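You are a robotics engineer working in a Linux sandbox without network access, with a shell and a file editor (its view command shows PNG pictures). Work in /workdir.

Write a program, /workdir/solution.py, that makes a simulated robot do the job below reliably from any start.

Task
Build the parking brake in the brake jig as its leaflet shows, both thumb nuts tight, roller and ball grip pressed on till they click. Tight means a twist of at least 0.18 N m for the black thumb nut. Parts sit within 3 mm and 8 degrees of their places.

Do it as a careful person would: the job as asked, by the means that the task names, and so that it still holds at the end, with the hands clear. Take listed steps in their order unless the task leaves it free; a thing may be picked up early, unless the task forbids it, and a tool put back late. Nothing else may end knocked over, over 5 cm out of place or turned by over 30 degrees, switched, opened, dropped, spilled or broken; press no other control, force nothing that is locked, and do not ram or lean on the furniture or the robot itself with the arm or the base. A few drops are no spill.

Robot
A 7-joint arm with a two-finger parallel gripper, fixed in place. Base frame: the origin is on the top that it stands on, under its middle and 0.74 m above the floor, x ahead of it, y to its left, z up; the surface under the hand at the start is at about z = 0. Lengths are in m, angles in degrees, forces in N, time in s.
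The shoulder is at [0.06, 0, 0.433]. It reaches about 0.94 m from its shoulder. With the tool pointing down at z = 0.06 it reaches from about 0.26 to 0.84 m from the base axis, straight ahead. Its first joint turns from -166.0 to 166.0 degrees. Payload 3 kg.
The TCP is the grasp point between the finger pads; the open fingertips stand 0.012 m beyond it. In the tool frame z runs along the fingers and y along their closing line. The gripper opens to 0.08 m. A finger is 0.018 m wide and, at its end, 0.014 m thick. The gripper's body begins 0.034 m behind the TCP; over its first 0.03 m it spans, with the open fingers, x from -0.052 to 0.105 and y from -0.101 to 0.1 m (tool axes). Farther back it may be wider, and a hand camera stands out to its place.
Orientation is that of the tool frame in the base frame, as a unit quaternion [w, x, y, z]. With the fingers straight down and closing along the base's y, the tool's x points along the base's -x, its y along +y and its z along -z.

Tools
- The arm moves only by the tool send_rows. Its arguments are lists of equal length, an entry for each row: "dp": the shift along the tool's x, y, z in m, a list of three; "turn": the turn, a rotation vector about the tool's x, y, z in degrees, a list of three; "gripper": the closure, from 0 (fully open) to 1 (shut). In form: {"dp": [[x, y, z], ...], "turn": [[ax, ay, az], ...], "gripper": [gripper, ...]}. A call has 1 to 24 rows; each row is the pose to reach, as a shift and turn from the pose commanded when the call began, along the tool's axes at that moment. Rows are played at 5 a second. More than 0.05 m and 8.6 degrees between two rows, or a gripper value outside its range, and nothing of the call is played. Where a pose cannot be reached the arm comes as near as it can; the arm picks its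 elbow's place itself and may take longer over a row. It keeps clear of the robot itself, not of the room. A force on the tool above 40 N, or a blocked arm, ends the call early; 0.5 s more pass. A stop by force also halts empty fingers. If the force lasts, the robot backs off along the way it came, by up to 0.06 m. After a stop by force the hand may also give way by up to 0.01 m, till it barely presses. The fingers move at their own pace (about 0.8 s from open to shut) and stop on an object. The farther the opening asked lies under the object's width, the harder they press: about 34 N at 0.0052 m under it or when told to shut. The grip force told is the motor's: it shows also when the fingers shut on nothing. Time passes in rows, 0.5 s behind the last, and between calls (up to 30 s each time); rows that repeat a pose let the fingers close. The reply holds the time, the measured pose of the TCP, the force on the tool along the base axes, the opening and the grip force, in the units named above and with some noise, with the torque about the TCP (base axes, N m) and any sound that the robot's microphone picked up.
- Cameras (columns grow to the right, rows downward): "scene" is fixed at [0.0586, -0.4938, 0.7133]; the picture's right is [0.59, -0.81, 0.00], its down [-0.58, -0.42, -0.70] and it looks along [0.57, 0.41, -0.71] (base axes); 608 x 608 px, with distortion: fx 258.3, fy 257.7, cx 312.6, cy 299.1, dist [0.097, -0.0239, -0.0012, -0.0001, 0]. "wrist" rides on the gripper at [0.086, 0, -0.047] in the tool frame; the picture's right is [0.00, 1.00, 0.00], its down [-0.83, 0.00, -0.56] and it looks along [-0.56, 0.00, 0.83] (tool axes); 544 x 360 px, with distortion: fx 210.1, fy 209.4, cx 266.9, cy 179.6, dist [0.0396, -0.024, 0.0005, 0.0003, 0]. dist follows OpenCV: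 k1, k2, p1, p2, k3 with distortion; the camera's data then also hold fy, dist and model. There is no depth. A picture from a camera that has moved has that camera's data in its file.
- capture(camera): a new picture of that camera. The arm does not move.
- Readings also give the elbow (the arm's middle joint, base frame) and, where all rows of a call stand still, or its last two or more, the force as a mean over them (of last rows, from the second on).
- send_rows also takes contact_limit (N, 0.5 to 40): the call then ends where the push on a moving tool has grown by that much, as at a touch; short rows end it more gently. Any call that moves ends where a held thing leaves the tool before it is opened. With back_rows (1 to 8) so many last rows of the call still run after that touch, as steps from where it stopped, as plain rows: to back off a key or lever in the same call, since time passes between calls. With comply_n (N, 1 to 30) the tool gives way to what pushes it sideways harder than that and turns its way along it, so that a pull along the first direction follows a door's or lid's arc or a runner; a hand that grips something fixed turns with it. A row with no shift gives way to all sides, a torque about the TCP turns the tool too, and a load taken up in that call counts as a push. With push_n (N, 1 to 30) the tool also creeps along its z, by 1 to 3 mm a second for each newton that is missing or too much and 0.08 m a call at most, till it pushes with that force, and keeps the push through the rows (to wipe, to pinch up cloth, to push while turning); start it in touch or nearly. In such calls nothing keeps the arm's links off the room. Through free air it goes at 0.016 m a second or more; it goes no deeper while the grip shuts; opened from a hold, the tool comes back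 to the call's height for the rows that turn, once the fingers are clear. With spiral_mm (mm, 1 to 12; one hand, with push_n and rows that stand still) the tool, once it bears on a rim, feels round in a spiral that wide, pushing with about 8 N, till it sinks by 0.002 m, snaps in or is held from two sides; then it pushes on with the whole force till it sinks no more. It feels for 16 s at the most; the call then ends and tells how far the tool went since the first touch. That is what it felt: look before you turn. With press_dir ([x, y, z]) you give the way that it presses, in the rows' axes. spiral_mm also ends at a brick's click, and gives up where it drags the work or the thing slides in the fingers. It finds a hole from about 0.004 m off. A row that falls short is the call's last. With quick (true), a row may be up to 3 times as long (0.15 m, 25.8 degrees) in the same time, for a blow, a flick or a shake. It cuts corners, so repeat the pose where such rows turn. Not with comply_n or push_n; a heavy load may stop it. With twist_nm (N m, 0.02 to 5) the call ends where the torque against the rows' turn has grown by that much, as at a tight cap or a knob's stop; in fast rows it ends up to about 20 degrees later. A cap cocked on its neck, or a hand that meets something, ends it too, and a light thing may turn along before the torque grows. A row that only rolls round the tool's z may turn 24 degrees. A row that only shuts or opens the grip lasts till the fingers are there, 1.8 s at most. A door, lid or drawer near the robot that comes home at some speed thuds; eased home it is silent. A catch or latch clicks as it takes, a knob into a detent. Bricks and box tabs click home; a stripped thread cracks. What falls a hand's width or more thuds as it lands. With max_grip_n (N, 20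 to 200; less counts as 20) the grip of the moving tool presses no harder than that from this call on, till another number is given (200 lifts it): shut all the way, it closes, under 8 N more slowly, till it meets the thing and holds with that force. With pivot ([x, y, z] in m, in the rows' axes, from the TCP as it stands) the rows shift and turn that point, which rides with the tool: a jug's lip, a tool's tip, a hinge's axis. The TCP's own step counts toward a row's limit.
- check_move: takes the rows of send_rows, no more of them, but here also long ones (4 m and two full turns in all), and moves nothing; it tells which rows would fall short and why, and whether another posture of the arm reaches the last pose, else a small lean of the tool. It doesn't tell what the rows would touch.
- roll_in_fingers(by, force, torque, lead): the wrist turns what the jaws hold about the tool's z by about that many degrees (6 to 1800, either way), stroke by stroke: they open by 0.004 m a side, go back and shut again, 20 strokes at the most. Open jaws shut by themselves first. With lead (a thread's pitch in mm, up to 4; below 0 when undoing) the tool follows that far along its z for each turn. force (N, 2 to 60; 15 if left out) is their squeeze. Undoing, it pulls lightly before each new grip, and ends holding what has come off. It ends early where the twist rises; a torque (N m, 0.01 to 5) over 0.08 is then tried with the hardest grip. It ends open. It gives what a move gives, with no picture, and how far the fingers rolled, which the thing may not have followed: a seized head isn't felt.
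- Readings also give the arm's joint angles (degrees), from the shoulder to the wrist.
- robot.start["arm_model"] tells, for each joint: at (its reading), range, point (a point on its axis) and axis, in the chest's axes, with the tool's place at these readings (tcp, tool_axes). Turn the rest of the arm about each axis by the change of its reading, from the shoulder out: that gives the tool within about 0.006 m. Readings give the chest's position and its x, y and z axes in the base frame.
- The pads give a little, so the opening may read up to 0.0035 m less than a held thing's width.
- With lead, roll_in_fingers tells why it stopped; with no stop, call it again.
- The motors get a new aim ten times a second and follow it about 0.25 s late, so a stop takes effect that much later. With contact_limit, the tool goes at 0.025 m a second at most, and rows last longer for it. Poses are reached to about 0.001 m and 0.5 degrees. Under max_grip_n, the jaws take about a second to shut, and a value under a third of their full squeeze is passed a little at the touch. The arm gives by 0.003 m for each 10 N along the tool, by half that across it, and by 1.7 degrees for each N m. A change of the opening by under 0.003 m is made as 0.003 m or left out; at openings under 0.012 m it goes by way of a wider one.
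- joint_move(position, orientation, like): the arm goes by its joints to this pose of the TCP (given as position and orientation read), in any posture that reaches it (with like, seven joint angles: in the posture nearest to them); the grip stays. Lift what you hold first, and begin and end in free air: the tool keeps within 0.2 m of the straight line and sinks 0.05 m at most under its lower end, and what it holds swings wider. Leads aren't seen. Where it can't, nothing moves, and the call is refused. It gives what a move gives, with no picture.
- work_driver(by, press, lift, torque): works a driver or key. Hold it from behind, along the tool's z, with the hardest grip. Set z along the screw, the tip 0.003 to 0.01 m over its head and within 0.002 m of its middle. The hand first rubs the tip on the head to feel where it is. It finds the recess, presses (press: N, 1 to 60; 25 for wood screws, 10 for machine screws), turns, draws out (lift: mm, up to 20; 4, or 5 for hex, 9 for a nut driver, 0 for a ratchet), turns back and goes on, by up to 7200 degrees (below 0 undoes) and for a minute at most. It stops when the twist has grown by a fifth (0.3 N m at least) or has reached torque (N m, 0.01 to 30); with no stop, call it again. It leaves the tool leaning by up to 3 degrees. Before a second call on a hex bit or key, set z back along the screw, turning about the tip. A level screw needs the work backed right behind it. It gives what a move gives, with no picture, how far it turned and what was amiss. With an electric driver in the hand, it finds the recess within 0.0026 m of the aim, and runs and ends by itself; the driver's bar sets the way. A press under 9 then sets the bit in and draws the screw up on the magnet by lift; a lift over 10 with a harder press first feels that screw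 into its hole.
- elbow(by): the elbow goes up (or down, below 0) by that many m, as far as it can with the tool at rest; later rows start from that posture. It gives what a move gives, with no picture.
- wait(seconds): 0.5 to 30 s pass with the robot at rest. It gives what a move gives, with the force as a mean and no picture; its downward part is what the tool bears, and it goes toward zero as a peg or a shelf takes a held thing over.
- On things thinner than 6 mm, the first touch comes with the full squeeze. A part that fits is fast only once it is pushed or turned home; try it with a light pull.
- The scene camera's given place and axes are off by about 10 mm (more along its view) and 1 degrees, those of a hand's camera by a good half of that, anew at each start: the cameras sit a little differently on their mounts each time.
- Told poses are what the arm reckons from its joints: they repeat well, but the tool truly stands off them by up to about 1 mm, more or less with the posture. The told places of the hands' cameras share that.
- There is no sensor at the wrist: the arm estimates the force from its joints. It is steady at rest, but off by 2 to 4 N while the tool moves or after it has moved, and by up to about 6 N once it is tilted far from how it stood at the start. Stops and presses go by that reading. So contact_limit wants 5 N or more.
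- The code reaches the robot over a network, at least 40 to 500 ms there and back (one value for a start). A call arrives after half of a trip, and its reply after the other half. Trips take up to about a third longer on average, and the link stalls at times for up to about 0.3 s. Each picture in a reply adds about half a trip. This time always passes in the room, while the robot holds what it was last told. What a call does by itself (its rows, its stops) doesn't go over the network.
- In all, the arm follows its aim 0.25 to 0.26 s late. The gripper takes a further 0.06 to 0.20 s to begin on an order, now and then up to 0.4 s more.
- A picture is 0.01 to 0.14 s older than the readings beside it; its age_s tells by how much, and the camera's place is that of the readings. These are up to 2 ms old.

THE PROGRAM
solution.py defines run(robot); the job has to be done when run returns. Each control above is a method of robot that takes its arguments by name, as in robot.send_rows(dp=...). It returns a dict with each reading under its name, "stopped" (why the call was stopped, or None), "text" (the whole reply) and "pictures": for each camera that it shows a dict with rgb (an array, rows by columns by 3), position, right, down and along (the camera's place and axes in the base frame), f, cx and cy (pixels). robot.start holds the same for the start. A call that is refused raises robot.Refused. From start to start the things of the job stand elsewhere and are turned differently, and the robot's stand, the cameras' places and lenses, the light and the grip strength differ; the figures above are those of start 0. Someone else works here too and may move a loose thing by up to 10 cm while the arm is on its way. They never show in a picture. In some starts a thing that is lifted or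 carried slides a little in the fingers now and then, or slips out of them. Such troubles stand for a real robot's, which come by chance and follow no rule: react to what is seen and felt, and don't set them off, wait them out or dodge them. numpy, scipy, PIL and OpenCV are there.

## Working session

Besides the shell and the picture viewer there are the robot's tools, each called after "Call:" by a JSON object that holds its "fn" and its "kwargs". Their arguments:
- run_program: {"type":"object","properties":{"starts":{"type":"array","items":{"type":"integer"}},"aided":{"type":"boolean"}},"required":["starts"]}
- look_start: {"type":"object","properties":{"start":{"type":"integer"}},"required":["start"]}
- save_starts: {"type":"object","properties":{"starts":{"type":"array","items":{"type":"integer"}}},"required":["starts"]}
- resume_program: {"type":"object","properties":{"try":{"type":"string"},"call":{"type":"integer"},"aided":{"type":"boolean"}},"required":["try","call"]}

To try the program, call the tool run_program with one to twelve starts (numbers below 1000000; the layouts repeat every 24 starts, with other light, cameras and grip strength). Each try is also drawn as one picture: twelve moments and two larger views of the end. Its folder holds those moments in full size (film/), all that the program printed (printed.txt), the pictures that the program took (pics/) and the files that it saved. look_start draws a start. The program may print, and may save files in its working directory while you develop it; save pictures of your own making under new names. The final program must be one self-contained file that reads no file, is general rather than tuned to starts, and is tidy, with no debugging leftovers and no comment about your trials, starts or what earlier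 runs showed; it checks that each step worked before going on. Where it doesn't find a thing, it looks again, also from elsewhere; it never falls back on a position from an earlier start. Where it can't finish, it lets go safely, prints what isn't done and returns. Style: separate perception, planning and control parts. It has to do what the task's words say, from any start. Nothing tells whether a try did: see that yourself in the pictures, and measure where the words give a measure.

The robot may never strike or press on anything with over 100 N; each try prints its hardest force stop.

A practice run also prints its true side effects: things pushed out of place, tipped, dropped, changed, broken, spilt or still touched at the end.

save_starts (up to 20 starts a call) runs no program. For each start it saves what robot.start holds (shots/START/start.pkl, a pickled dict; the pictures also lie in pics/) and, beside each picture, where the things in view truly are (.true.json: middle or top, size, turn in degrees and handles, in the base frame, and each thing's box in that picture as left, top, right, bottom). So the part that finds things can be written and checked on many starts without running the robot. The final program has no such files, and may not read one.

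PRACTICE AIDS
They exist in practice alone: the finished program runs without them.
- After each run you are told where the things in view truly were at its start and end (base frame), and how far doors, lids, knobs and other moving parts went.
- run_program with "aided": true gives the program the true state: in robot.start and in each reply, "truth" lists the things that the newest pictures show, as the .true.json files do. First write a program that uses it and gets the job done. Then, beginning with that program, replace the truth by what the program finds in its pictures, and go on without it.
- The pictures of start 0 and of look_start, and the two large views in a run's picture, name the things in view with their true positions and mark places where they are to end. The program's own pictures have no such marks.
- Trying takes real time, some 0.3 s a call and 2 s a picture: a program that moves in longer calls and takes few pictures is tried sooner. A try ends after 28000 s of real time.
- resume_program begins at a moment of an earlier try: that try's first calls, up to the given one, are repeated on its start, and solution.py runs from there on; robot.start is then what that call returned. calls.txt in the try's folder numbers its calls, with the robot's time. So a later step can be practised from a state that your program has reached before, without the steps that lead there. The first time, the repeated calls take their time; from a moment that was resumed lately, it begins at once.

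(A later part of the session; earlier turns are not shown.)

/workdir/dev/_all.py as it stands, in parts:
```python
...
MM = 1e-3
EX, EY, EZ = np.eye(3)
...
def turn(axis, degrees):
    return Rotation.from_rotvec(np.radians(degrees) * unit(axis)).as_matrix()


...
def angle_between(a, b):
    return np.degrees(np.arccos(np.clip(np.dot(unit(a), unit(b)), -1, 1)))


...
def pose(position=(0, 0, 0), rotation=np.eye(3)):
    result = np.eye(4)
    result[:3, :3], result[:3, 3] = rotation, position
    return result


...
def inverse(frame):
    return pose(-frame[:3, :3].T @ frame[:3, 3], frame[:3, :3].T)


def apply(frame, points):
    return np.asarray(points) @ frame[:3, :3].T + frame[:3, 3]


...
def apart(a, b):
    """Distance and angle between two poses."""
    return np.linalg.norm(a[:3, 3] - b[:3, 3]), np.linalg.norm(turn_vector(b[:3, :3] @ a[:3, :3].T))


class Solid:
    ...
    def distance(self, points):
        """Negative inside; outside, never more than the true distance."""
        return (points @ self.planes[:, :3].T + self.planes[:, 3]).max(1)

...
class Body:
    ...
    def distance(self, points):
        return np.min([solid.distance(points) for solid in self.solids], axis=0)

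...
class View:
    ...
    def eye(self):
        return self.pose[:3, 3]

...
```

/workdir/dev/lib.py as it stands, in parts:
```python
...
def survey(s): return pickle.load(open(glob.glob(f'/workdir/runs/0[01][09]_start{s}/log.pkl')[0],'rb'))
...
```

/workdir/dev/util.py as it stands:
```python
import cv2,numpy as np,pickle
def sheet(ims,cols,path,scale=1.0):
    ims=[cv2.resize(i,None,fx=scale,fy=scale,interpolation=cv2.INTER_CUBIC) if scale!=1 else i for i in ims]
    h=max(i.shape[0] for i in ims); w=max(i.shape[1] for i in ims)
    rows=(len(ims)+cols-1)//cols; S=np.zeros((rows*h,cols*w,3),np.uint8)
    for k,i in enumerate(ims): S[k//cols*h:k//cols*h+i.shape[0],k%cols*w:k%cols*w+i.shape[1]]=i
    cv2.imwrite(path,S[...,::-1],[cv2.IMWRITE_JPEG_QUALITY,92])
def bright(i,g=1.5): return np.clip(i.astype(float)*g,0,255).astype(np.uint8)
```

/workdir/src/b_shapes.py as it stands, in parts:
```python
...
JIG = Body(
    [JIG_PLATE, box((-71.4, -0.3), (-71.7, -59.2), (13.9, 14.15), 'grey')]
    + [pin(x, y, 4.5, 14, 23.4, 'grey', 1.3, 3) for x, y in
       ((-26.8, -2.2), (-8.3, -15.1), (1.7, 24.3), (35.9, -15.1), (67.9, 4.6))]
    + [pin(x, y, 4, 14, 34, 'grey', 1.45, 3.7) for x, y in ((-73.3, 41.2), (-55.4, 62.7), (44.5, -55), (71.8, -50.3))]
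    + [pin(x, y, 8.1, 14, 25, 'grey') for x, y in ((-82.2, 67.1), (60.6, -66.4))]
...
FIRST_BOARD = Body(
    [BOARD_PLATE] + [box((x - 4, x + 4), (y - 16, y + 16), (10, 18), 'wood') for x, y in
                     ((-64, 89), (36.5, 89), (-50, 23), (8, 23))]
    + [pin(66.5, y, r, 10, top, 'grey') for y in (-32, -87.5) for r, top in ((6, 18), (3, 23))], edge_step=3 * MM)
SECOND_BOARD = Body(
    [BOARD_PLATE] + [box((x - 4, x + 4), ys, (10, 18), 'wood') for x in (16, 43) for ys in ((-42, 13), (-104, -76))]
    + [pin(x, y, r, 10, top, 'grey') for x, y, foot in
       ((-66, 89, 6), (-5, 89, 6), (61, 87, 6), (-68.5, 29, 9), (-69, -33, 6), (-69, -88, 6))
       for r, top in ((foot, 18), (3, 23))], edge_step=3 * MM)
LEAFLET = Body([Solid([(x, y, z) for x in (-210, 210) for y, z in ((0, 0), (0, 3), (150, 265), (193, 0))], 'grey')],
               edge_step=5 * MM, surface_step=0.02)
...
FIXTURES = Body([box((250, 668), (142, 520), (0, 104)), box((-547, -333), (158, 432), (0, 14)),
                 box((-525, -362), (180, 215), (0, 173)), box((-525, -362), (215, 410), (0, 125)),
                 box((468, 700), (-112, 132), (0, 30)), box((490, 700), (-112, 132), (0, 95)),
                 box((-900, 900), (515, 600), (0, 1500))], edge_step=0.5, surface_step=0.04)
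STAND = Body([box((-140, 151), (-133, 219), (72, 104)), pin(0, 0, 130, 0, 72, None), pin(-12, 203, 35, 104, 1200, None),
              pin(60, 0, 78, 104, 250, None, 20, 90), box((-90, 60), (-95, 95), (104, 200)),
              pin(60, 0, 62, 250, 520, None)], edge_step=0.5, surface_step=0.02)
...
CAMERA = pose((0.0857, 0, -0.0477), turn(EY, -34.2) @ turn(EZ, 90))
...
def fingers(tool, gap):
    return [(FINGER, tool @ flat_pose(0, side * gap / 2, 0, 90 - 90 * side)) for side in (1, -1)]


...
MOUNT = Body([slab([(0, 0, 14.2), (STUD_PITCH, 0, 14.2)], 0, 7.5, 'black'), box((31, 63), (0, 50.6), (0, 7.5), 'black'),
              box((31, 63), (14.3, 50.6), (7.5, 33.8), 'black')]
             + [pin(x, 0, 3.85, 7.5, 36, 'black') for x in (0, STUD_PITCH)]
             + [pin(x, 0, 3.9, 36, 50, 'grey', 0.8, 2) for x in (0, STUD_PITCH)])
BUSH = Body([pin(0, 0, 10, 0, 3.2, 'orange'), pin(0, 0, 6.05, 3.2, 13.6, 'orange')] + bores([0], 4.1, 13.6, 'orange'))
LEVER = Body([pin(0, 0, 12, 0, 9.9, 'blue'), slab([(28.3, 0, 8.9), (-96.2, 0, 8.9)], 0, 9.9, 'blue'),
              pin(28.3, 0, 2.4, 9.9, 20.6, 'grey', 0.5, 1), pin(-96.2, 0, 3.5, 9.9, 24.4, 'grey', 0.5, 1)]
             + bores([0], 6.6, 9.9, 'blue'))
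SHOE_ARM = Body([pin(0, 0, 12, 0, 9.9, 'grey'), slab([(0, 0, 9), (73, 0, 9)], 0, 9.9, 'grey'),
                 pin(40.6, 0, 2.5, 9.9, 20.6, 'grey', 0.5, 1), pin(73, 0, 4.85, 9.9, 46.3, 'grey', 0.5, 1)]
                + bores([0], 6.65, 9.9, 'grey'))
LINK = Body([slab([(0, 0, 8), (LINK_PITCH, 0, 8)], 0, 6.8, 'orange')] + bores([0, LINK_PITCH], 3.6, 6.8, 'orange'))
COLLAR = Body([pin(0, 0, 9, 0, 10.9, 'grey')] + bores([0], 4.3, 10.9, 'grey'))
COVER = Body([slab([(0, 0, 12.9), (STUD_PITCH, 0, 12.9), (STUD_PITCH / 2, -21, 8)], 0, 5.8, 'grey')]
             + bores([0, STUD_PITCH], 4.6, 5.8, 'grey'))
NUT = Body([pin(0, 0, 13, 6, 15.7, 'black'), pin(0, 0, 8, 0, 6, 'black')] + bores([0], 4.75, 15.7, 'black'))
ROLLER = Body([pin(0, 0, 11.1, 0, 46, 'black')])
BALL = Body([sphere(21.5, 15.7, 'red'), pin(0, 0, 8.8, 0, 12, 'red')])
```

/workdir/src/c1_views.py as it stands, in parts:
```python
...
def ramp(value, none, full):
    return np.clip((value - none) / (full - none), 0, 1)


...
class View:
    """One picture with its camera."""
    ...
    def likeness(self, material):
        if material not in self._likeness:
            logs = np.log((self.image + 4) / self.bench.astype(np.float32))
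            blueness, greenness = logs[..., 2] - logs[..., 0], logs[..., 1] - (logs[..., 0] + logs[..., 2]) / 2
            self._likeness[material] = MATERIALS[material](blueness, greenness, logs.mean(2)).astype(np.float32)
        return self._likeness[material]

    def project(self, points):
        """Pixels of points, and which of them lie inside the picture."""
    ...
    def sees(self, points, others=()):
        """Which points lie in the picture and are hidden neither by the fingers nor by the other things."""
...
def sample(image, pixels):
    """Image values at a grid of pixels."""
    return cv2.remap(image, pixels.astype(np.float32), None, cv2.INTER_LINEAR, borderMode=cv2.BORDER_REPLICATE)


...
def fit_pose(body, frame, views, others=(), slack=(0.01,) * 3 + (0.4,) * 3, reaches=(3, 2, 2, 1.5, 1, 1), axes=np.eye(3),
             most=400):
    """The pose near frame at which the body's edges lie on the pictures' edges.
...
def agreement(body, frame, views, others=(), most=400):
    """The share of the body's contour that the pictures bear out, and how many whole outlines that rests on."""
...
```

View /workdir/dev/v/a.jpg

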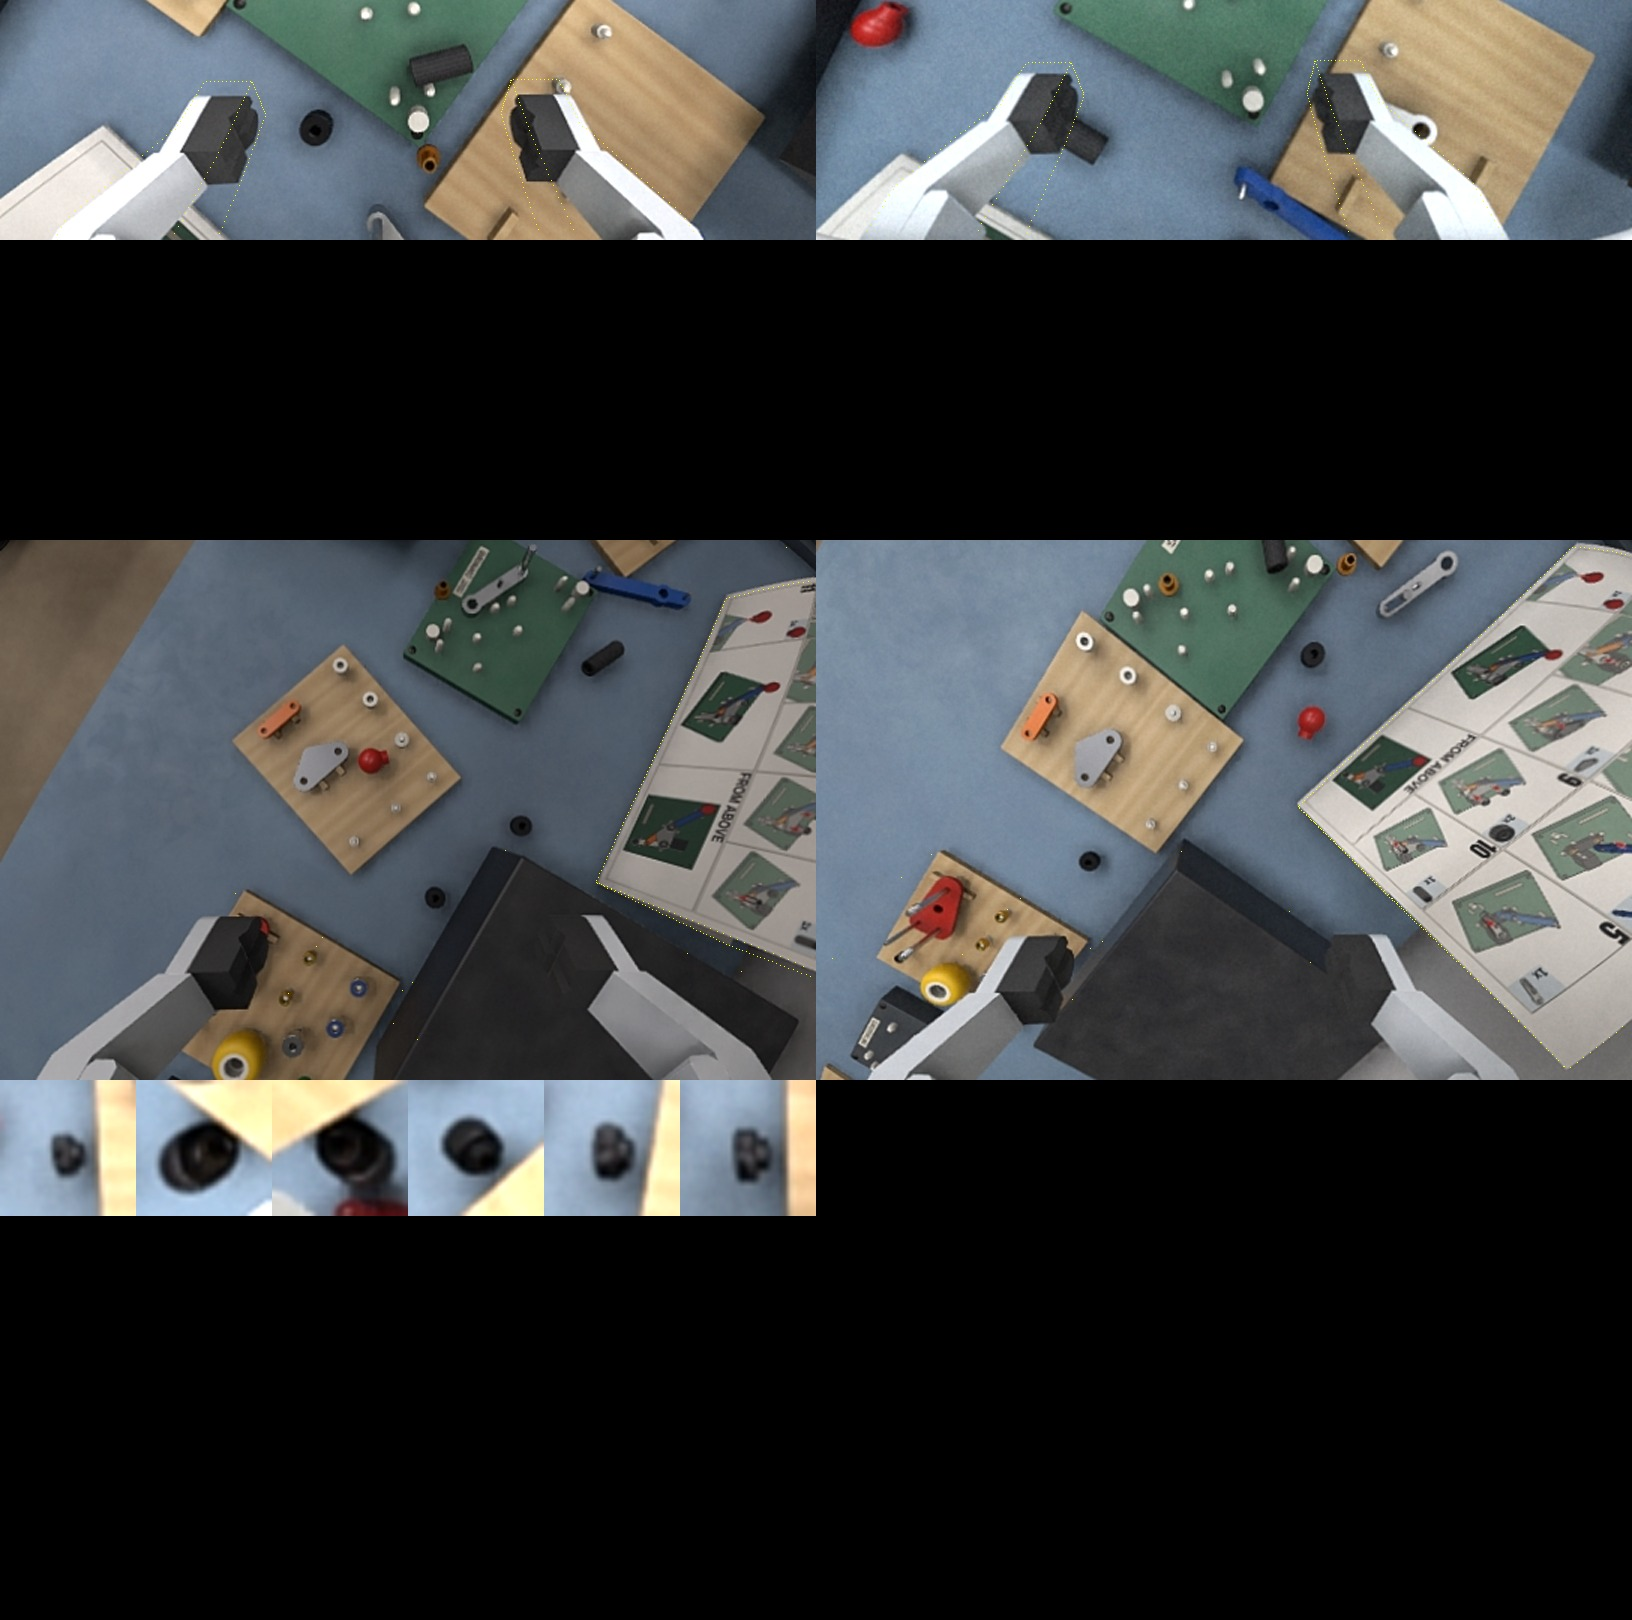

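```bash
cd /workdir && cat >> src/b_shapes.py <<'E'


class Kind:
    """A sort of thing: its body, its main colour, how it mostly rests, and points just inside and outside of it."""

    def __init__(self, name, body, material, rest=np.eye(3), round_=False, probes=None):
        self.name, self.body, self.material, self.rest, self.round = name, body, material, rest, round_
        self.inside, self.outside = probes or self._probes()

    def _probes(self):
        low, high = self.body.corners.min(0) - 5 * MM, self.body.corners.max(0) + 5 * MM
        points = np.random.default_rng(0).uniform(low, high, (4000, 3))
        depth = np.min([s.distance(points) for s in self.body.solids if s.material == self.material], axis=0)
        return points[depth < -1.2 * MM][:50], points[np.abs(self.body.distance(points) - 4 * MM) < 1 * MM][:60]


def frame_of_points(xs, ys, z, inset):
    """Points along a rectangle, drawn in by inset (mm)."""
    xs, ys = (np.linspace(low + inset, high - inset, 9) for low, high in (xs, ys))
    return np.array([(x, y, z) for x in xs for y in ys if x in xs[[0, -1]] or y in ys[[0, -1]]]) * MM


def plate_probes(half_x, half_y, top, blanks=()):
    xs, ys = (-half_x, half_x), (-half_y, half_y)
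    return (np.vstack([frame_of_points(xs, ys, top, inset) for inset in (5, 22)]),
            np.vstack([frame_of_points(xs, ys, top, -7), np.reshape(blanks, (-1, 3)) * MM]))


def leaflet_probes():
    def border(inset):
        sides = [(side * (210 - inset), 0.492 * up, 0.87 * up) for side in (-1, 1) for up in range(10, 130, 15)]
        return np.array(sides + [(x, 0.7 * inset, max(0, 1.2 * inset)) for x in range(-200, 201, 20)]) * MM
    return np.vstack([border(6), border(20)]), border(-12)


ON_ITS_SIDE = turn(EY, 90)
KINDS = {kind.name: kind for kind in (
    Kind('jig', JIG, 'green', probes=plate_probes(99.5, 87.4, 14, [(x, -65.5, 14) for x in range(-68, 0, 6)])),
    Kind('first board', FIRST_BOARD, 'wood', probes=plate_probes(95, 115, 10)),
    Kind('second board', SECOND_BOARD, 'wood', probes=plate_probes(95, 115, 10)),
    Kind('leaflet', LEAFLET, 'grey', probes=leaflet_probes()),
    Kind('mount', MOUNT, 'black'), Kind('bush', BUSH, 'orange', round_=True), Kind('lever', LEVER, 'blue'),
    Kind('shoe arm', SHOE_ARM, 'grey'), Kind('link', LINK, 'orange'), Kind('collar', COLLAR, 'grey', round_=True),
    Kind('cover', COVER, 'grey'), Kind('thumb nut', NUT, 'black', round_=True),
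    Kind('roller', ROLLER, 'black', ON_ITS_SIDE, True), Kind('ball grip', BALL, 'red', ON_ITS_SIDE, True))}
E
cat > src/c2_search.py <<'E'


# ======================================================================================================================
# Perception: finding things
# ======================================================================================================================

FLAT_SLACK = (0.01, 0.01, 1e-6, 1e-6, 1e-6, 0.1)


class Search:
    """Looks for things by their colour in several views at once. What is known already is blanked out."""

    def __init__(self, views, known=()):
        self.views, self.known, self.random = views, [], np.random.default_rng(1)
        self.masks, self.logs = [np.ones(view.rgb.shape[:2], np.uint8) for view in views], {}
        for view, mask in zip(views, self.masks):
            self._blank(view, mask, view.hand)
        for body, frame in known:
            self.exclude(body, frame)

    @staticmethod
    def _blank(view, mask, things):
        for body, frame in things:
            for solid in body.solids:
                if solid.material in ('wood', 'green') and solid.radius > 0.1:
                    continue
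                corners = apply(frame, solid.corners)
                if solid.radius > 0.1:
                    corners = np.vstack([corners + share * (other - corners) for other in corners[::2]
                                         for share in (0, 0.25, 0.5, 0.75)])
                corners = corners[(corners - view.eye) @ view.pose[:3, 2] > 0.02]
                if len(corners) > 2:
                    hull = cv2.convexHull(np.round(view.project(corners)[0]).astype(np.int32))
                    cv2.fillConvexPoly(mask, hull, 0)
                    cv2.polylines(mask, [hull], True, 0, 2)

    def exclude(self, body, frame):
        self.known.append((body, frame))
        for view, mask in zip(self.views, self.masks):
            self._blank(view, mask, [(body, frame)])

    def nearest_views(self, point, count):
        """Indices of the closest views that show the point."""
        showing = [k for k, view in enumerate(self.views) if view.sees(point[None])[0]]
        return sorted(showing, key=lambda k: np.linalg.norm(self.views[k].eye - point))[:count]

    def evidence(self, material, points, chosen):
        """From 0 to 1: how well the views agree that the points lie in something of this material."""
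        total, count = np.zeros(points.shape[:-1], np.float32), np.zeros(points.shape[:-1], np.float32)
        for k in chosen:
            if (k, material) not in self.logs:
                self.logs[k, material] = np.log(0.1 + 0.9 * self.views[k].likeness(material))
            pixels, shown = self.views[k].project(points)
            shown = shown * sample(self.masks[k], pixels)
            total += shown * sample(self.logs[k, material], pixels)
            count += shown
        return np.exp(total / np.maximum(count, 1)) * (count >= min(2, len(chosen)))

    def seeds(self, kind, frame, xs, ys, count):
        """The likeliest places of a part in a region of the frame's plane."""
        cell = max(2 * MM, np.sqrt(np.ptp(xs) * np.ptp(ys) / 40000))
        grid = np.stack(np.meshgrid(np.arange(*xs, cell), np.arange(*ys, cell)), -1)
        points = np.stack([apply(frame, np.dstack([grid, np.full(grid.shape[:2], z * MM)])) for z in (4, 12, 20, 28)])
        levels = self.evidence(kind.material, points.reshape(-1, grid.shape[1], 3), range(len(self.views))) ** 2
        size, seeds = min(kind.body.radius / 2.2, 0.014) / cell, []
        levels = np.stack([cv2.GaussianBlur(level, (0, 0), size) for level in levels.reshape(points.shape[:3])])
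        while len(seeds) < count and levels.max() > 0.12:
            seeds.append(points[np.unravel_index(levels.argmax(), levels.shape)])
            levels[:, np.linalg.norm(points[0, ..., :2] - seeds[-1][:2], axis=2) < 0.6 * kind.body.radius + 0.006] = 0
        return seeds

    def climb(self, kind, centres, rotations, spread, chosen, rounds=6, keep=24):
        """Better and better poses, bred from the best of those given; the best distinct ones with their scores."""
        probes, spread = np.vstack([kind.inside, kind.outside]) - kind.body.centre, np.array(spread)
        weights = np.r_[np.full(len(kind.inside), 1 / len(kind.inside)), np.full(len(kind.outside), -1 / len(kind.outside))]
        marks = np.eye(3)[2:] if kind.round else np.eye(3)[::2]
        for count in range(rounds):
            points = centres[:, None] + probes @ rotations.transpose(0, 2, 1)
            scores = self.evidence(kind.material, points, chosen) @ weights
            traits = np.c_[centres / 0.01, (marks @ rotations.transpose(0, 2, 1)).reshape(len(scores), -1) / 0.5]
            best, rest = [], np.argsort(-scores)
            while len(rest) and len(best) < max(4, keep * 0.7 ** count):
                best.append(rest[0])
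                rest = rest[np.linalg.norm(traits[rest] - traits[rest[0]], axis=1) > 1]
            if count == rounds - 1:
                return [(scores[k], pose(centres[k] - rotations[k] @ kind.body.centre, rotations[k])) for k in best]
            parents = np.resize(best, 300)
            steps = self.random.normal(size=(300, 6)) * spread * 0.72 ** count
            steps[:len(best)] = 0
            centres = centres[parents] + steps[:, :3]
            rotations = Rotation.from_rotvec(steps[:, 3:]).as_matrix() @ rotations[parents]

    def find_flat(self, kind, frame, xs, ys, yaws, tries=3000):
        """A thing that stands level in a region of the frame's plane, with its score."""
        x, y, yaw = self.random.uniform(*np.transpose([xs, ys, yaws]), (tries, 3)).T
        rotations = frame[:3, :3] @ Rotation.from_rotvec(np.outer(yaw, EZ), degrees=True).as_matrix()
        centres = apply(frame, np.c_[x, y, 0 * x]) + rotations @ kind.body.centre
        return self.climb(kind, centres, rotations, (0.012, 0.012, 0, 0, 0, 0.08), range(len(self.views)), 8)[0]

    def poses_at(self, kind, seed):
        """Poses of a part round the seed, fitted to the pictures' edges, each with its worth."""
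        chosen, tries = self.nearest_views(seed, 5), 600
        spins = Rotation.from_rotvec(np.outer(self.random.uniform(0, 2 * np.pi, tries), EZ))
        leans = self.random.normal(size=(tries, 3)) * np.where(np.arange(tries) % 3, 0.12, 1.2)[:, None]
        rotations = (spins * Rotation.from_rotvec(leans)).as_matrix() @ kind.rest
        starts = kind.inside[self.random.integers(len(kind.inside), size=tries)] - kind.body.centre
        centres = seed - 0.7 * np.einsum('nij,nj->ni', rotations, starts)
        spread = (0.004,) * 3 + (min(0.3, 0.005 / kind.body.radius + 0.06),) * 3
        found = self.climb(kind, centres, rotations, spread, chosen)
        views = [self.views[k] for k in chosen[:4]]
        return [self.settle(kind, frame, views) for score, frame in found if score > max(0.15, 0.75 * found[0][0])]

    def settle(self, kind, frame, views, reaches=(2, 1.5, 1, 1)):
        """The pose fitted to the edges, and its worth: mostly the agreement, a little its being a usual pose."""
        others = [(body, at) for body, at in self.known
                  if np.linalg.norm(apply(at, body.centre) - frame[:3, 3]) < body.radius + 0.1]
        frame = fit_pose(kind.body, frame, views, others, reaches=reaches, most=150)
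        share, shown = agreement(kind.body, frame, views, others, most=150)
        lean = abs(angle_between(frame[:3, 2], EZ) - angle_between(kind.rest[:, 2], EZ))
        sunk = -apply(frame, kind.body.corners)[:, 2].min()
        return share * min(1, shown) * (1 - 0.15 * ramp(lean, 10, 60)) * ramp(sunk, 8 * MM, 2 * MM), frame

    def find_part(self, kind, frame, xs, ys, seeds=4):
        """Poses of such parts in a region of the frame's plane, each with its worth, best first."""
        found = [hit for seed in self.seeds(kind, frame, xs, ys, seeds) for hit in self.poses_at(kind, seed)]
        return sorted(found, key=lambda hit: -hit[0])
E
cd dev && cat >> lib.py <<'E'
TN={'mount':'studded brake mount','bush':'flanged bronze bush','lever':'long blue brake lever','shoe arm':'silver shoe arm','link':'orange toggle link','collar':'white nylon collar','cover':'grey brake cover','thumb nut':'black thumb nut','roller':'fluted shoe roller','ball grip':'red ball grip','first board':'first brake kitting board','second board':'second brake kitting board','leaflet':'brake leaflet'}
def truth_of(L):
    d={}
    for l in L:
        for t in l['truth'] or []: d[t['name'],tuple(np.round(t['centre'],2))]=t
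    return list(d.values())
def err(kind,T,truth):
    c=apply(T,kind.body.centre); ts=[t for t in truth if t['name']==TN[kind.name]]
    if not ts: return 999,0,0
    t=min(ts,key=lambda t:np.linalg.norm(c-t['centre'])); tilt=angle_between(T[:3,2],EZ)
    return np.linalg.norm(c-t['centre'])*1000,tilt,t['tilt']
E
cat > t1.py <<'E'
from lib import *
cal=pickle.load(open('cal.pkl','rb')); out={}
for s in map(int,sys.argv[1:]):
    X,J,b=cal[s]; _,L=survey(s); vs=[View(l['pic'],b,X) for l in L]; tr=truth_of(L); t0=time.time(); msg=''
    for v in vs: v.hand=fingers(v.told@inverse(CAMERA),.08)
    top=View(L[0]['pic'],b); top.hand=vs[0].hand
    sc,J0=Search([top]).find_flat(KINDS['jig'],np.eye(4),(.15,.7),(-.35,.5),(-180,180),20000); d=apart(J0,J); msg+=f'jig {sc:.2f} {d[0]*1000:.0f} {d[1]:.0f} t{time.time()-t0:.1f}|'
    S=Search(vs,[(FIXTURES,J),(STAND,np.eye(4)),(JIG,J)]); W=[]
    for n,xs,ys,yw in (('leaflet',(-.2,.12),(.15,.36),(-15,15)),('first board',(-.38,-.15),(-.2,.15),(-45,45)),('second board',(.15,.34),(-.2,.15),(-45,45))):
        k=KINDS[n]; sc,T=S.find_flat(k,J,xs,ys,yw,1200); T=fit_pose(k.body,T,vs,S.known,FLAT_SLACK); S.exclude(k.body,T); e=err(k,T,tr)[0]; W.append((n,T))
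        if e>6 or sc<.5: msg+=f' {n} {sc:.2f} e{e:.0f}|'
    msg+=f't{time.time()-t0:.1f}|'; lo=9
    for n in ('link','cover','collar','collar','lever','ball grip','bush','bush','mount','roller','thumb nut','thumb nut','shoe arm'):
        k=KINDS[n]; f=S.find_part(k,J,(-.5,.47),(-.38,.3))
        if not f: msg+=f' {n} NONE|'; continue
        w,T=f[0]; e,t1,t2=err(k,T,tr); S.exclude(k.body,T); W.append((n,T)); lo=min(lo,w)
        if n in('link','cover','collar','roller'): t1=min(t1,180-t1)
        if e>3 or abs(t1-t2)>8 or w<.3: msg+=f' {n} w{w:.2f} e{e:.0f} tilt{t1:.0f}/{t2}|'
    print(s,msg,f'lo{lo:.2f} t{time.time()-t0:.1f}',flush=True); pickle.dump((J,W),open(f'w{s}.pkl','wb'))
E
export OMP_NUM_THREADS=1; python3 t1.py $(seq 24 35) > /tmp/o1 2>&1 & sleep 1; python3 t1.py $(seq 36 47) > /tmp/o2 2>&1; wait; cat /tmp/o1 /tmp/o2
```

```text
24 jig 0.74 8 1 t0.4|t1.6| cover w0.23 e14 tilt37/0| collar w0.29 e304 tilt31/0| collar w0.34 e319 tilt89/0| bush w0.42 e9 tilt132/0| bush w0.18 e2 tilt13/0| mount w0.10 e44 tilt31/0| thumb nut w0.51 e4 tilt43/0| thumb nut w0.25 e307 tilt63/0| shoe arm w0.26 e4 tilt6/0| lo0.10 t13.1
25 jig 0.79 10 1 t0.5|t1.7| link w0.47 e3 tilt10/0| cover w0.62 e6 tilt8/0| collar w0.39 e454 tilt24/0| collar w0.38 e437 tilt59/0| lever w0.40 e6 tilt5/5| bush w0.45 e3 tilt8/0| mount w0.23 e6 tilt17/0| thumb nut w0.04 e183 tilt55/0| thumb nut w0.67 e4 tilt15/0| shoe arm w0.11 e48 tilt90/9| lo0.04 t13.1
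26 jig 0.63 1 1 t0.4|t1.7| link w0.35 e15 tilt27/0| cover w0.21 e15 tilt34/0| collar w0.23 e537 tilt83/0| collar w0.25 e527 tilt47/0| ball grip w0.67 e4 tilt95/90| bush w0.59 e10 tilt166/0| bush w0.51 e2 tilt11/0| mount w0.14 e44 tilt7/8| roller w0.50 e3 tilt89/89| thumb nut w0.46 e5 tilt50/0| thumb nut w0.25 e280 tilt35/0| shoe arm w0.20 e11 tilt27/17| lo0.14 t13.6
27 jig 0.74 10 0 t0.4|t1.6| link w0.19 e22 tilt65/0| cover w0.14 e419 tilt46/0| collar w0.23 e127 tilt74/0| collar w0.22 e75 tilt47/0| lever w0.48 e4 tilt9/8| bush w0.48 e2 tilt13/0| bush w0.40 e6 tilt52/0| mount w0.07 e9 tilt10/0| roller w0.10 e578 tilt90/90| thumb nut w0.15 e428 tilt30/0| thumb nut w0.45 e6 tilt79/0| shoe arm w0.09 e431 tilt14/90| lo0.07 t13.7
28 jig 0.77 5 0 t0.2|t1.5| cover w0.19 e15 tilt51/0| collar w0.24 e74 tilt73/0| collar w0.22 e281 tilt45/0| bush w0.52 e3 tilt15/0| bush w0.13 e5 tilt7/0| mount w0.15 e47 tilt8/9| thumb nut w0.46 e3 tilt46/0| thumb nut w0.30 e431 tilt39/0| shoe arm w0.19 e6 tilt9/11| lo0.13 t12.7
29 jig 0.79 8 0 t0.3|t1.4| link w0.37 e4 tilt8/0| cover w0.51 e12 tilt24/0| collar w0.37 e186 tilt87/0| collar w0.35 e199 tilt59/0| lever w0.64 e3 tilt0/0| ball grip w0.62 e2 tilt72/82| bush w0.52 e8 tilt161/0| bush w0.48 e6 tilt160/0| mount w0.22 e19 tilt10/16| thumb nut w0.61 e5 tilt32/0| shoe arm w0.31 e3 tilt5/0| lo0.22 t12.0
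30 jig 0.76 13 1 t0.4|t1.7| link w0.58 e4 tilt21/0| cover w0.25 e393 tilt79/0| collar w0.26 e122 tilt85/0| collar w0.22 e97 tilt66/0| lever w0.62 e4 tilt17/17| bush w0.48 e6 tilt56/0| bush w0.21 e2 tilt131/0| mount w0.00 e184 tilt66/0| roller w0.16 e226 tilt75/89| thumb nut w0.28 e377 tilt27/0| thumb nut w0.13 e454 tilt54/0| shoe arm w0.07 e353 tilt140/0| lo0.00 t12.9
31 jig 0.75 6 0 t0.4|t1.6| link w0.38 e13 tilt3/0| cover w0.24 e322 tilt84/0| collar w0.26 e72 tilt46/0| collar w0.26 e124 tilt79/0| lever w0.38 e4 tilt7/0| bush w0.24 e485 tilt63/0| bush w0.22 e2 tilt125/0| mount w0.03 e287 tilt63/0| roller w0.30 e241 tilt90/89| thumb nut w0.04 e229 tilt45/90| thumb nut w0.03 e238 tilt122/90| shoe arm w0.12 e16 tilt36/0| lo0.03 t13.1
32 jig 0.73 6 1 t0.2|t1.4| link w0.13 e12 tilt59/0| cover w0.29 e400 tilt43/0| collar w0.27 e135 tilt63/0| collar w0.30 e73 tilt40/0| lever w0.57 e5 tilt2/0| ball grip w0.62 e4 tilt114/123| bush w0.45 e474 tilt31/0| bush w0.23 e427 tilt54/0| mount w0.19 e10 tilt15/0| thumb nut w0.17 e390 tilt87/0| thumb nut w0.64 e4 tilt14/0| shoe arm w0.10 e507 tilt47/5| lo0.10 t12.3
33 jig 0.70 14 1 t0.2|t1.4| cover w0.66 e4 tilt5/0| collar w0.33 e280 tilt23/0| collar w0.35 e293 tilt88/0| bush w0.57 e4 tilt7/0| bush w0.46 e6 tilt51/0| mount w0.46 e3 tilt1/0| thumb nut w0.05 e240 tilt66/0| thumb nut w0.02 e231 tilt74/0| shoe arm w0.34 e7 tilt9/0| lo0.02 t12.9
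34 jig 0.76 6 1 t0.3|t1.5| link w0.28 e13 tilt53/0| cover w0.43 e571 tilt22/0| collar w0.32 e500 tilt73/0| collar w0.28 e126 tilt86/0| bush w0.62 e10 tilt161/0| bush w0.47 e330 tilt26/0| mount w0.01 e302 tilt6/10| thumb nut w0.30 e315 tilt95/0| thumb nut w0.27 e303 tilt115/0| shoe arm w0.21 e386 tilt19/38| lo0.01 t14.0
35 jig 0.71 6 1 t0.3|t1.5| link w0.18 e16 tilt67/0| cover w0.29 e3 tilt1/0| collar w0.27 e231 tilt79/0| collar w0.31 e243 tilt25/0| ball grip w0.52 e4 tilt104/123| bush w0.41 e3 tilt14/0| bush w0.39 e6 tilt49/0| mount w0.03 e12 tilt9/0| thumb nut w0.51 e9 tilt59/0| thumb nut w0.24 e583 tilt33/0| shoe arm w0.11 e24 tilt26/14| lo0.03 t13.8
36 jig 0.74 17 1 t0.3|t1.6| link w0.51 e4 tilt2/0| cover w0.31 e219 tilt61/0| collar w0.27 e129 tilt88/0| collar w0.33 e77 tilt42/0| lever w0.38 e5 tilt11/14| ball grip w0.60 e5 tilt96/82| bush w0.22 e3 tilt105/0| bush w0.20 e4 tilt130/0| mount w0.17 e13 tilt9/0| thumb nut w0.11 e420 tilt12/0| thumb nut w0.57 e10 tilt54/0| shoe arm w0.08 e239 tilt18/0| lo0.08 t12.2
37 jig 0.70 4 0 t0.4| leaflet 0.80 e7|t1.6| link w0.38 e10 tilt2/0| cover w0.00 e307 tilt55/0| collar w0.28 e130 tilt60/0| collar w0.31 e83 tilt68/0| bush w0.62 e10 tilt160/0| bush w0.43 e388 tilt29/0| mount w0.07 e42 tilt129/0| thumb nut w0.82 e3 tilt10/0| thumb nut w0.35 e182 tilt16/0| shoe arm w0.11 e283 tilt46/0| lo0.00 t13.2
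38 jig 0.79 3 0 t0.3|t1.5| link w0.27 e13 tilt27/0| cover w0.33 e251 tilt17/0| collar w0.35 e331 tilt21/0| collar w0.30 e313 tilt83/0| lever w0.49 e4 tilt2/0| bush w0.47 e5 tilt16/0| bush w0.26 e318 tilt116/0| mount w0.15 e356 tilt8/0| roller w0.83 e4 tilt86/89| thumb nut w0.79 e4 tilt3/0| thumb nut w0.35 e4 tilt41/0| shoe arm w0.20 e428 tilt7/0| lo0.15 t13.2
39 jig 0.66 6 2 t0.4|t1.6| link w0.44 e6 tilt9/0| cover w0.44 e2 tilt12/0| collar w0.40 e527 tilt26/0| collar w0.38 e512 tilt42/0| bush w0.61 e9 tilt173/0| bush w0.36 e6 tilt10/42| mount w0.06 e16 tilt144/0| roller w0.25 e262 tilt86/90| thumb nut w0.73 e2 tilt13/0| thumb nut w0.26 e132 tilt33/0| shoe arm w0.24 e23 tilt19/0| lo0.06 t12.7
40 jig 0.74 10 1 t0.4|t1.6| link w0.36 e14 tilt30/0| cover w0.26 e8 tilt28/0| collar w0.32 e445 tilt32/0| collar w0.33 e428 tilt40/0| lever w0.36 e3 tilt5/0| bush w0.57 e2 tilt13/0| bush w0.54 e7 tilt152/0| mount w0.07 e32 tilt18/0| thumb nut w0.02 e227 tilt31/0| thumb nut w0.08 e202 tilt45/0| shoe arm w0.13 e522 tilt35/6| lo0.02 t13.2
41 jig 0.74 5 1 t0.4|t1.6| link w0.49 e1 tilt9/0| cover w0.30 e12 tilt33/0| collar w0.37 e257 tilt71/0| collar w0.33 e247 tilt66/0| bush w0.44 e7 tilt11/44| bush w0.15 e3 tilt119/0| mount w0.19 e47 tilt1/0| thumb nut w0.45 e7 tilt138/0| thumb nut w0.38 e7 tilt133/0| shoe arm w0.20 e336 tilt15/13| lo0.15 t12.6
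42 jig 0.72 3 1 t0.4|t1.7| link w0.32 e14 tilt24/0| cover w0.41 e395 tilt16/0| collar w0.32 e278 tilt68/0| collar w0.27 e123 tilt82/0| bush w0.35 e4 tilt135/0| bush w0.28 e337 tilt98/0| mount w0.04 e435 tilt88/0| roller w0.40 e429 tilt89/89| thumb nut w0.06 e346 tilt46/0| thumb nut w0.39 e4 tilt30/0| shoe arm w0.28 e6 tilt13/0| lo0.04 t13.3
43 jig 0.73 8 1 t0.3|t1.6| link w0.33 e13 tilt33/0| cover w0.24 e437 tilt72/0| collar w0.29 e142 tilt47/0| collar w0.31 e154 tilt61/0| lever w0.38 e5 tilt5/37| ball grip w0.50 e3 tilt77/82| bush w0.33 e4 tilt2/0| bush w0.16 e2 tilt116/0| mount w0.00 e29 tilt76/0| roller w0.80 e4 tilt90/90| thumb nut w0.17 e364 tilt43/0| thumb nut w0.13 e326 tilt105/0| shoe arm w0.11 e459 tilt39/5| lo0.00 t12.0
44 jig 0.75 7 0 t0.4| leaflet 0.75 e6|t1.6| link w0.39 e3 tilt21/0| cover w0.31 e233 tilt69/0| collar w0.28 e227 tilt30/0| collar w0.26 e72 tilt38/0| bush w0.54 e1 tilt13/0| bush w0.20 e1 tilt114/0| mount w0.09 e40 tilt3/0| thumb nut w0.54 e1 tilt16/0| thumb nut w0.42 e6 tilt138/0| shoe arm w0.10 e227 tilt87/0| lo0.09 t12.7
45 jig 0.70 4 1 t0.4|t1.6| link w0.22 e10 tilt33/0| cover w0.39 e570 tilt42/0| collar w0.30 e210 tilt71/0| collar w0.27 e259 tilt52/0| lever w0.40 e2 tilt19/8| ball grip w0.73 e2 tilt86/103| bush w0.52 e3 tilt22/0| bush w0.31 e184 tilt70/0| mount w0.04 e379 tilt25/0| roller w0.18 e376 tilt88/89| thumb nut w0.74 e2 tilt14/0| thumb nut w0.55 e3 tilt22/0| shoe arm w0.16 e342 tilt104/0| lo0.04 t12.7
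46 jig 0.78 3 1 t0.4|t1.6| link w0.26 e15 tilt29/0| cover w0.28 e12 tilt27/0| collar w0.35 e277 tilt42/0| collar w0.33 e265 tilt42/0| lever w0.61 e4 tilt2/0| bush w0.45 e6 tilt57/0| bush w0.36 e361 tilt113/0| mount w0.13 e36 tilt13/0| roller w0.33 e483 tilt72/89| thumb nut w0.28 e107 tilt82/0| thumb nut w0.18 e299 tilt126/0| shoe arm w0.25 e3 tilt1/0| lo0.13 t13.3
47 jig 0.72 9 0 t0.4|t1.6| link w0.23 e32 tilt27/0| cover w0.36 e364 tilt47/0| collar w0.27 e69 tilt57/0| collar w0.30 e130 tilt17/0| lever w0.46 e4 tilt1/0| bush w0.51 e5 tilt5/0| bush w0.26 e499 tilt155/0| mount w0.13 e23 tilt9/14| roller w0.17 e275 tilt83/89| thumb nut w0.13 e531 tilt117/0| thumb nut w0.12 e451 tilt11/0| shoe arm w0.06 e272 tilt5/12| lo0.06 t13.2
```

```bash
cd /workdir/dev && cat > t2.py <<'E'
from lib import *
cal=pickle.load(open('cal.pkl','rb')); s=int(sys.argv[1])
X,J,b=cal[s]; _,L=survey(s); vs=[View(l['pic'],b,X) for l in L]; tr=truth_of(L)
for v in vs: v.hand=fingers(v.told@inverse(CAMERA),.08)
J,W=pickle.load(open(f'w{s}.pkl','rb'))
S=Search(vs,[(FIXTURES,J),(STAND,np.eye(4)),(JIG,J)]+[(KINDS[n].body,T) for n,T in W[:3]])
ims=[(v.rgb*(.4+.6*m[...,None])).astype(np.uint8) for v,m in zip(vs,S.masks)]
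for n in ('link','cover','collar','mount','thumb nut','shoe arm','bush'):
    k=KINDS[n]
    for t in [t for t in tr if t['name']==TN[n]]:
        R=turn(EZ,t['yaw']); T=pose(t['centre']-R@k.body.centre,R); ch=S.nearest_views(np.array(t['centre']),5)
        ei=S.evidence(k.material,apply(T,k.inside)[None],ch).mean(); eo=S.evidence(k.material,apply(T,k.outside)[None],ch).mean()
        w,T2=S.settle(k,T,[vs[i] for i in ch[:4]]); print(n,len(k.inside),len(k.outside),ch,f'{ei:.2f} {eo:.2f} w{w:.2f}',np.round(apart(T,T2)[0]*1000,1),np.round(apart(T,T2)[1],1),t['tilt'])
sheet([ims[i] for i in (1,4,7,9)],2,'v/a.jpg')
E
OMP_NUM_THREADS=1 python3 t2.py 30
```

```text
link 50 60 [4, 5, 3, 10, 2] 0.51 0.31 w0.59 4.2 16.5 0
cover 50 60 [5, 3, 10, 9, 6] 0.44 0.34 w0.52 3.1 4.7 0
collar 50 60 [4, 5, 3, 1, 2] 0.24 0.27 w0.64 3.0 1.8 0
collar 50 60 [4, 5, 3, 1, 2] 0.24 0.24 w0.65 2.7 5.7 0
mount 50 60 [5, 2, 3, 4, 7] 0.77 0.57 w0.54 5.8 0.5 0
thumb nut 50 60 [3, 10, 9, 2, 6] 0.93 0.39 w0.65 3.9 6.1 0
thumb nut 50 60 [2, 4, 1, 3, 5] 0.99 0.50 w0.79 2.0 2.8 0
shoe arm 50 60 [1, 4, 8, 5, 7] 0.79 0.47 w0.31 1.7 0.7 0
bush 50 60 [2, 1, 3, 4, 5] 0.79 0.24 w0.47 3.7 6.7 0
bush 50 60 [5, 3, 4, 1, 2] 0.87 0.23 w0.56 2.2 9.6 0
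```

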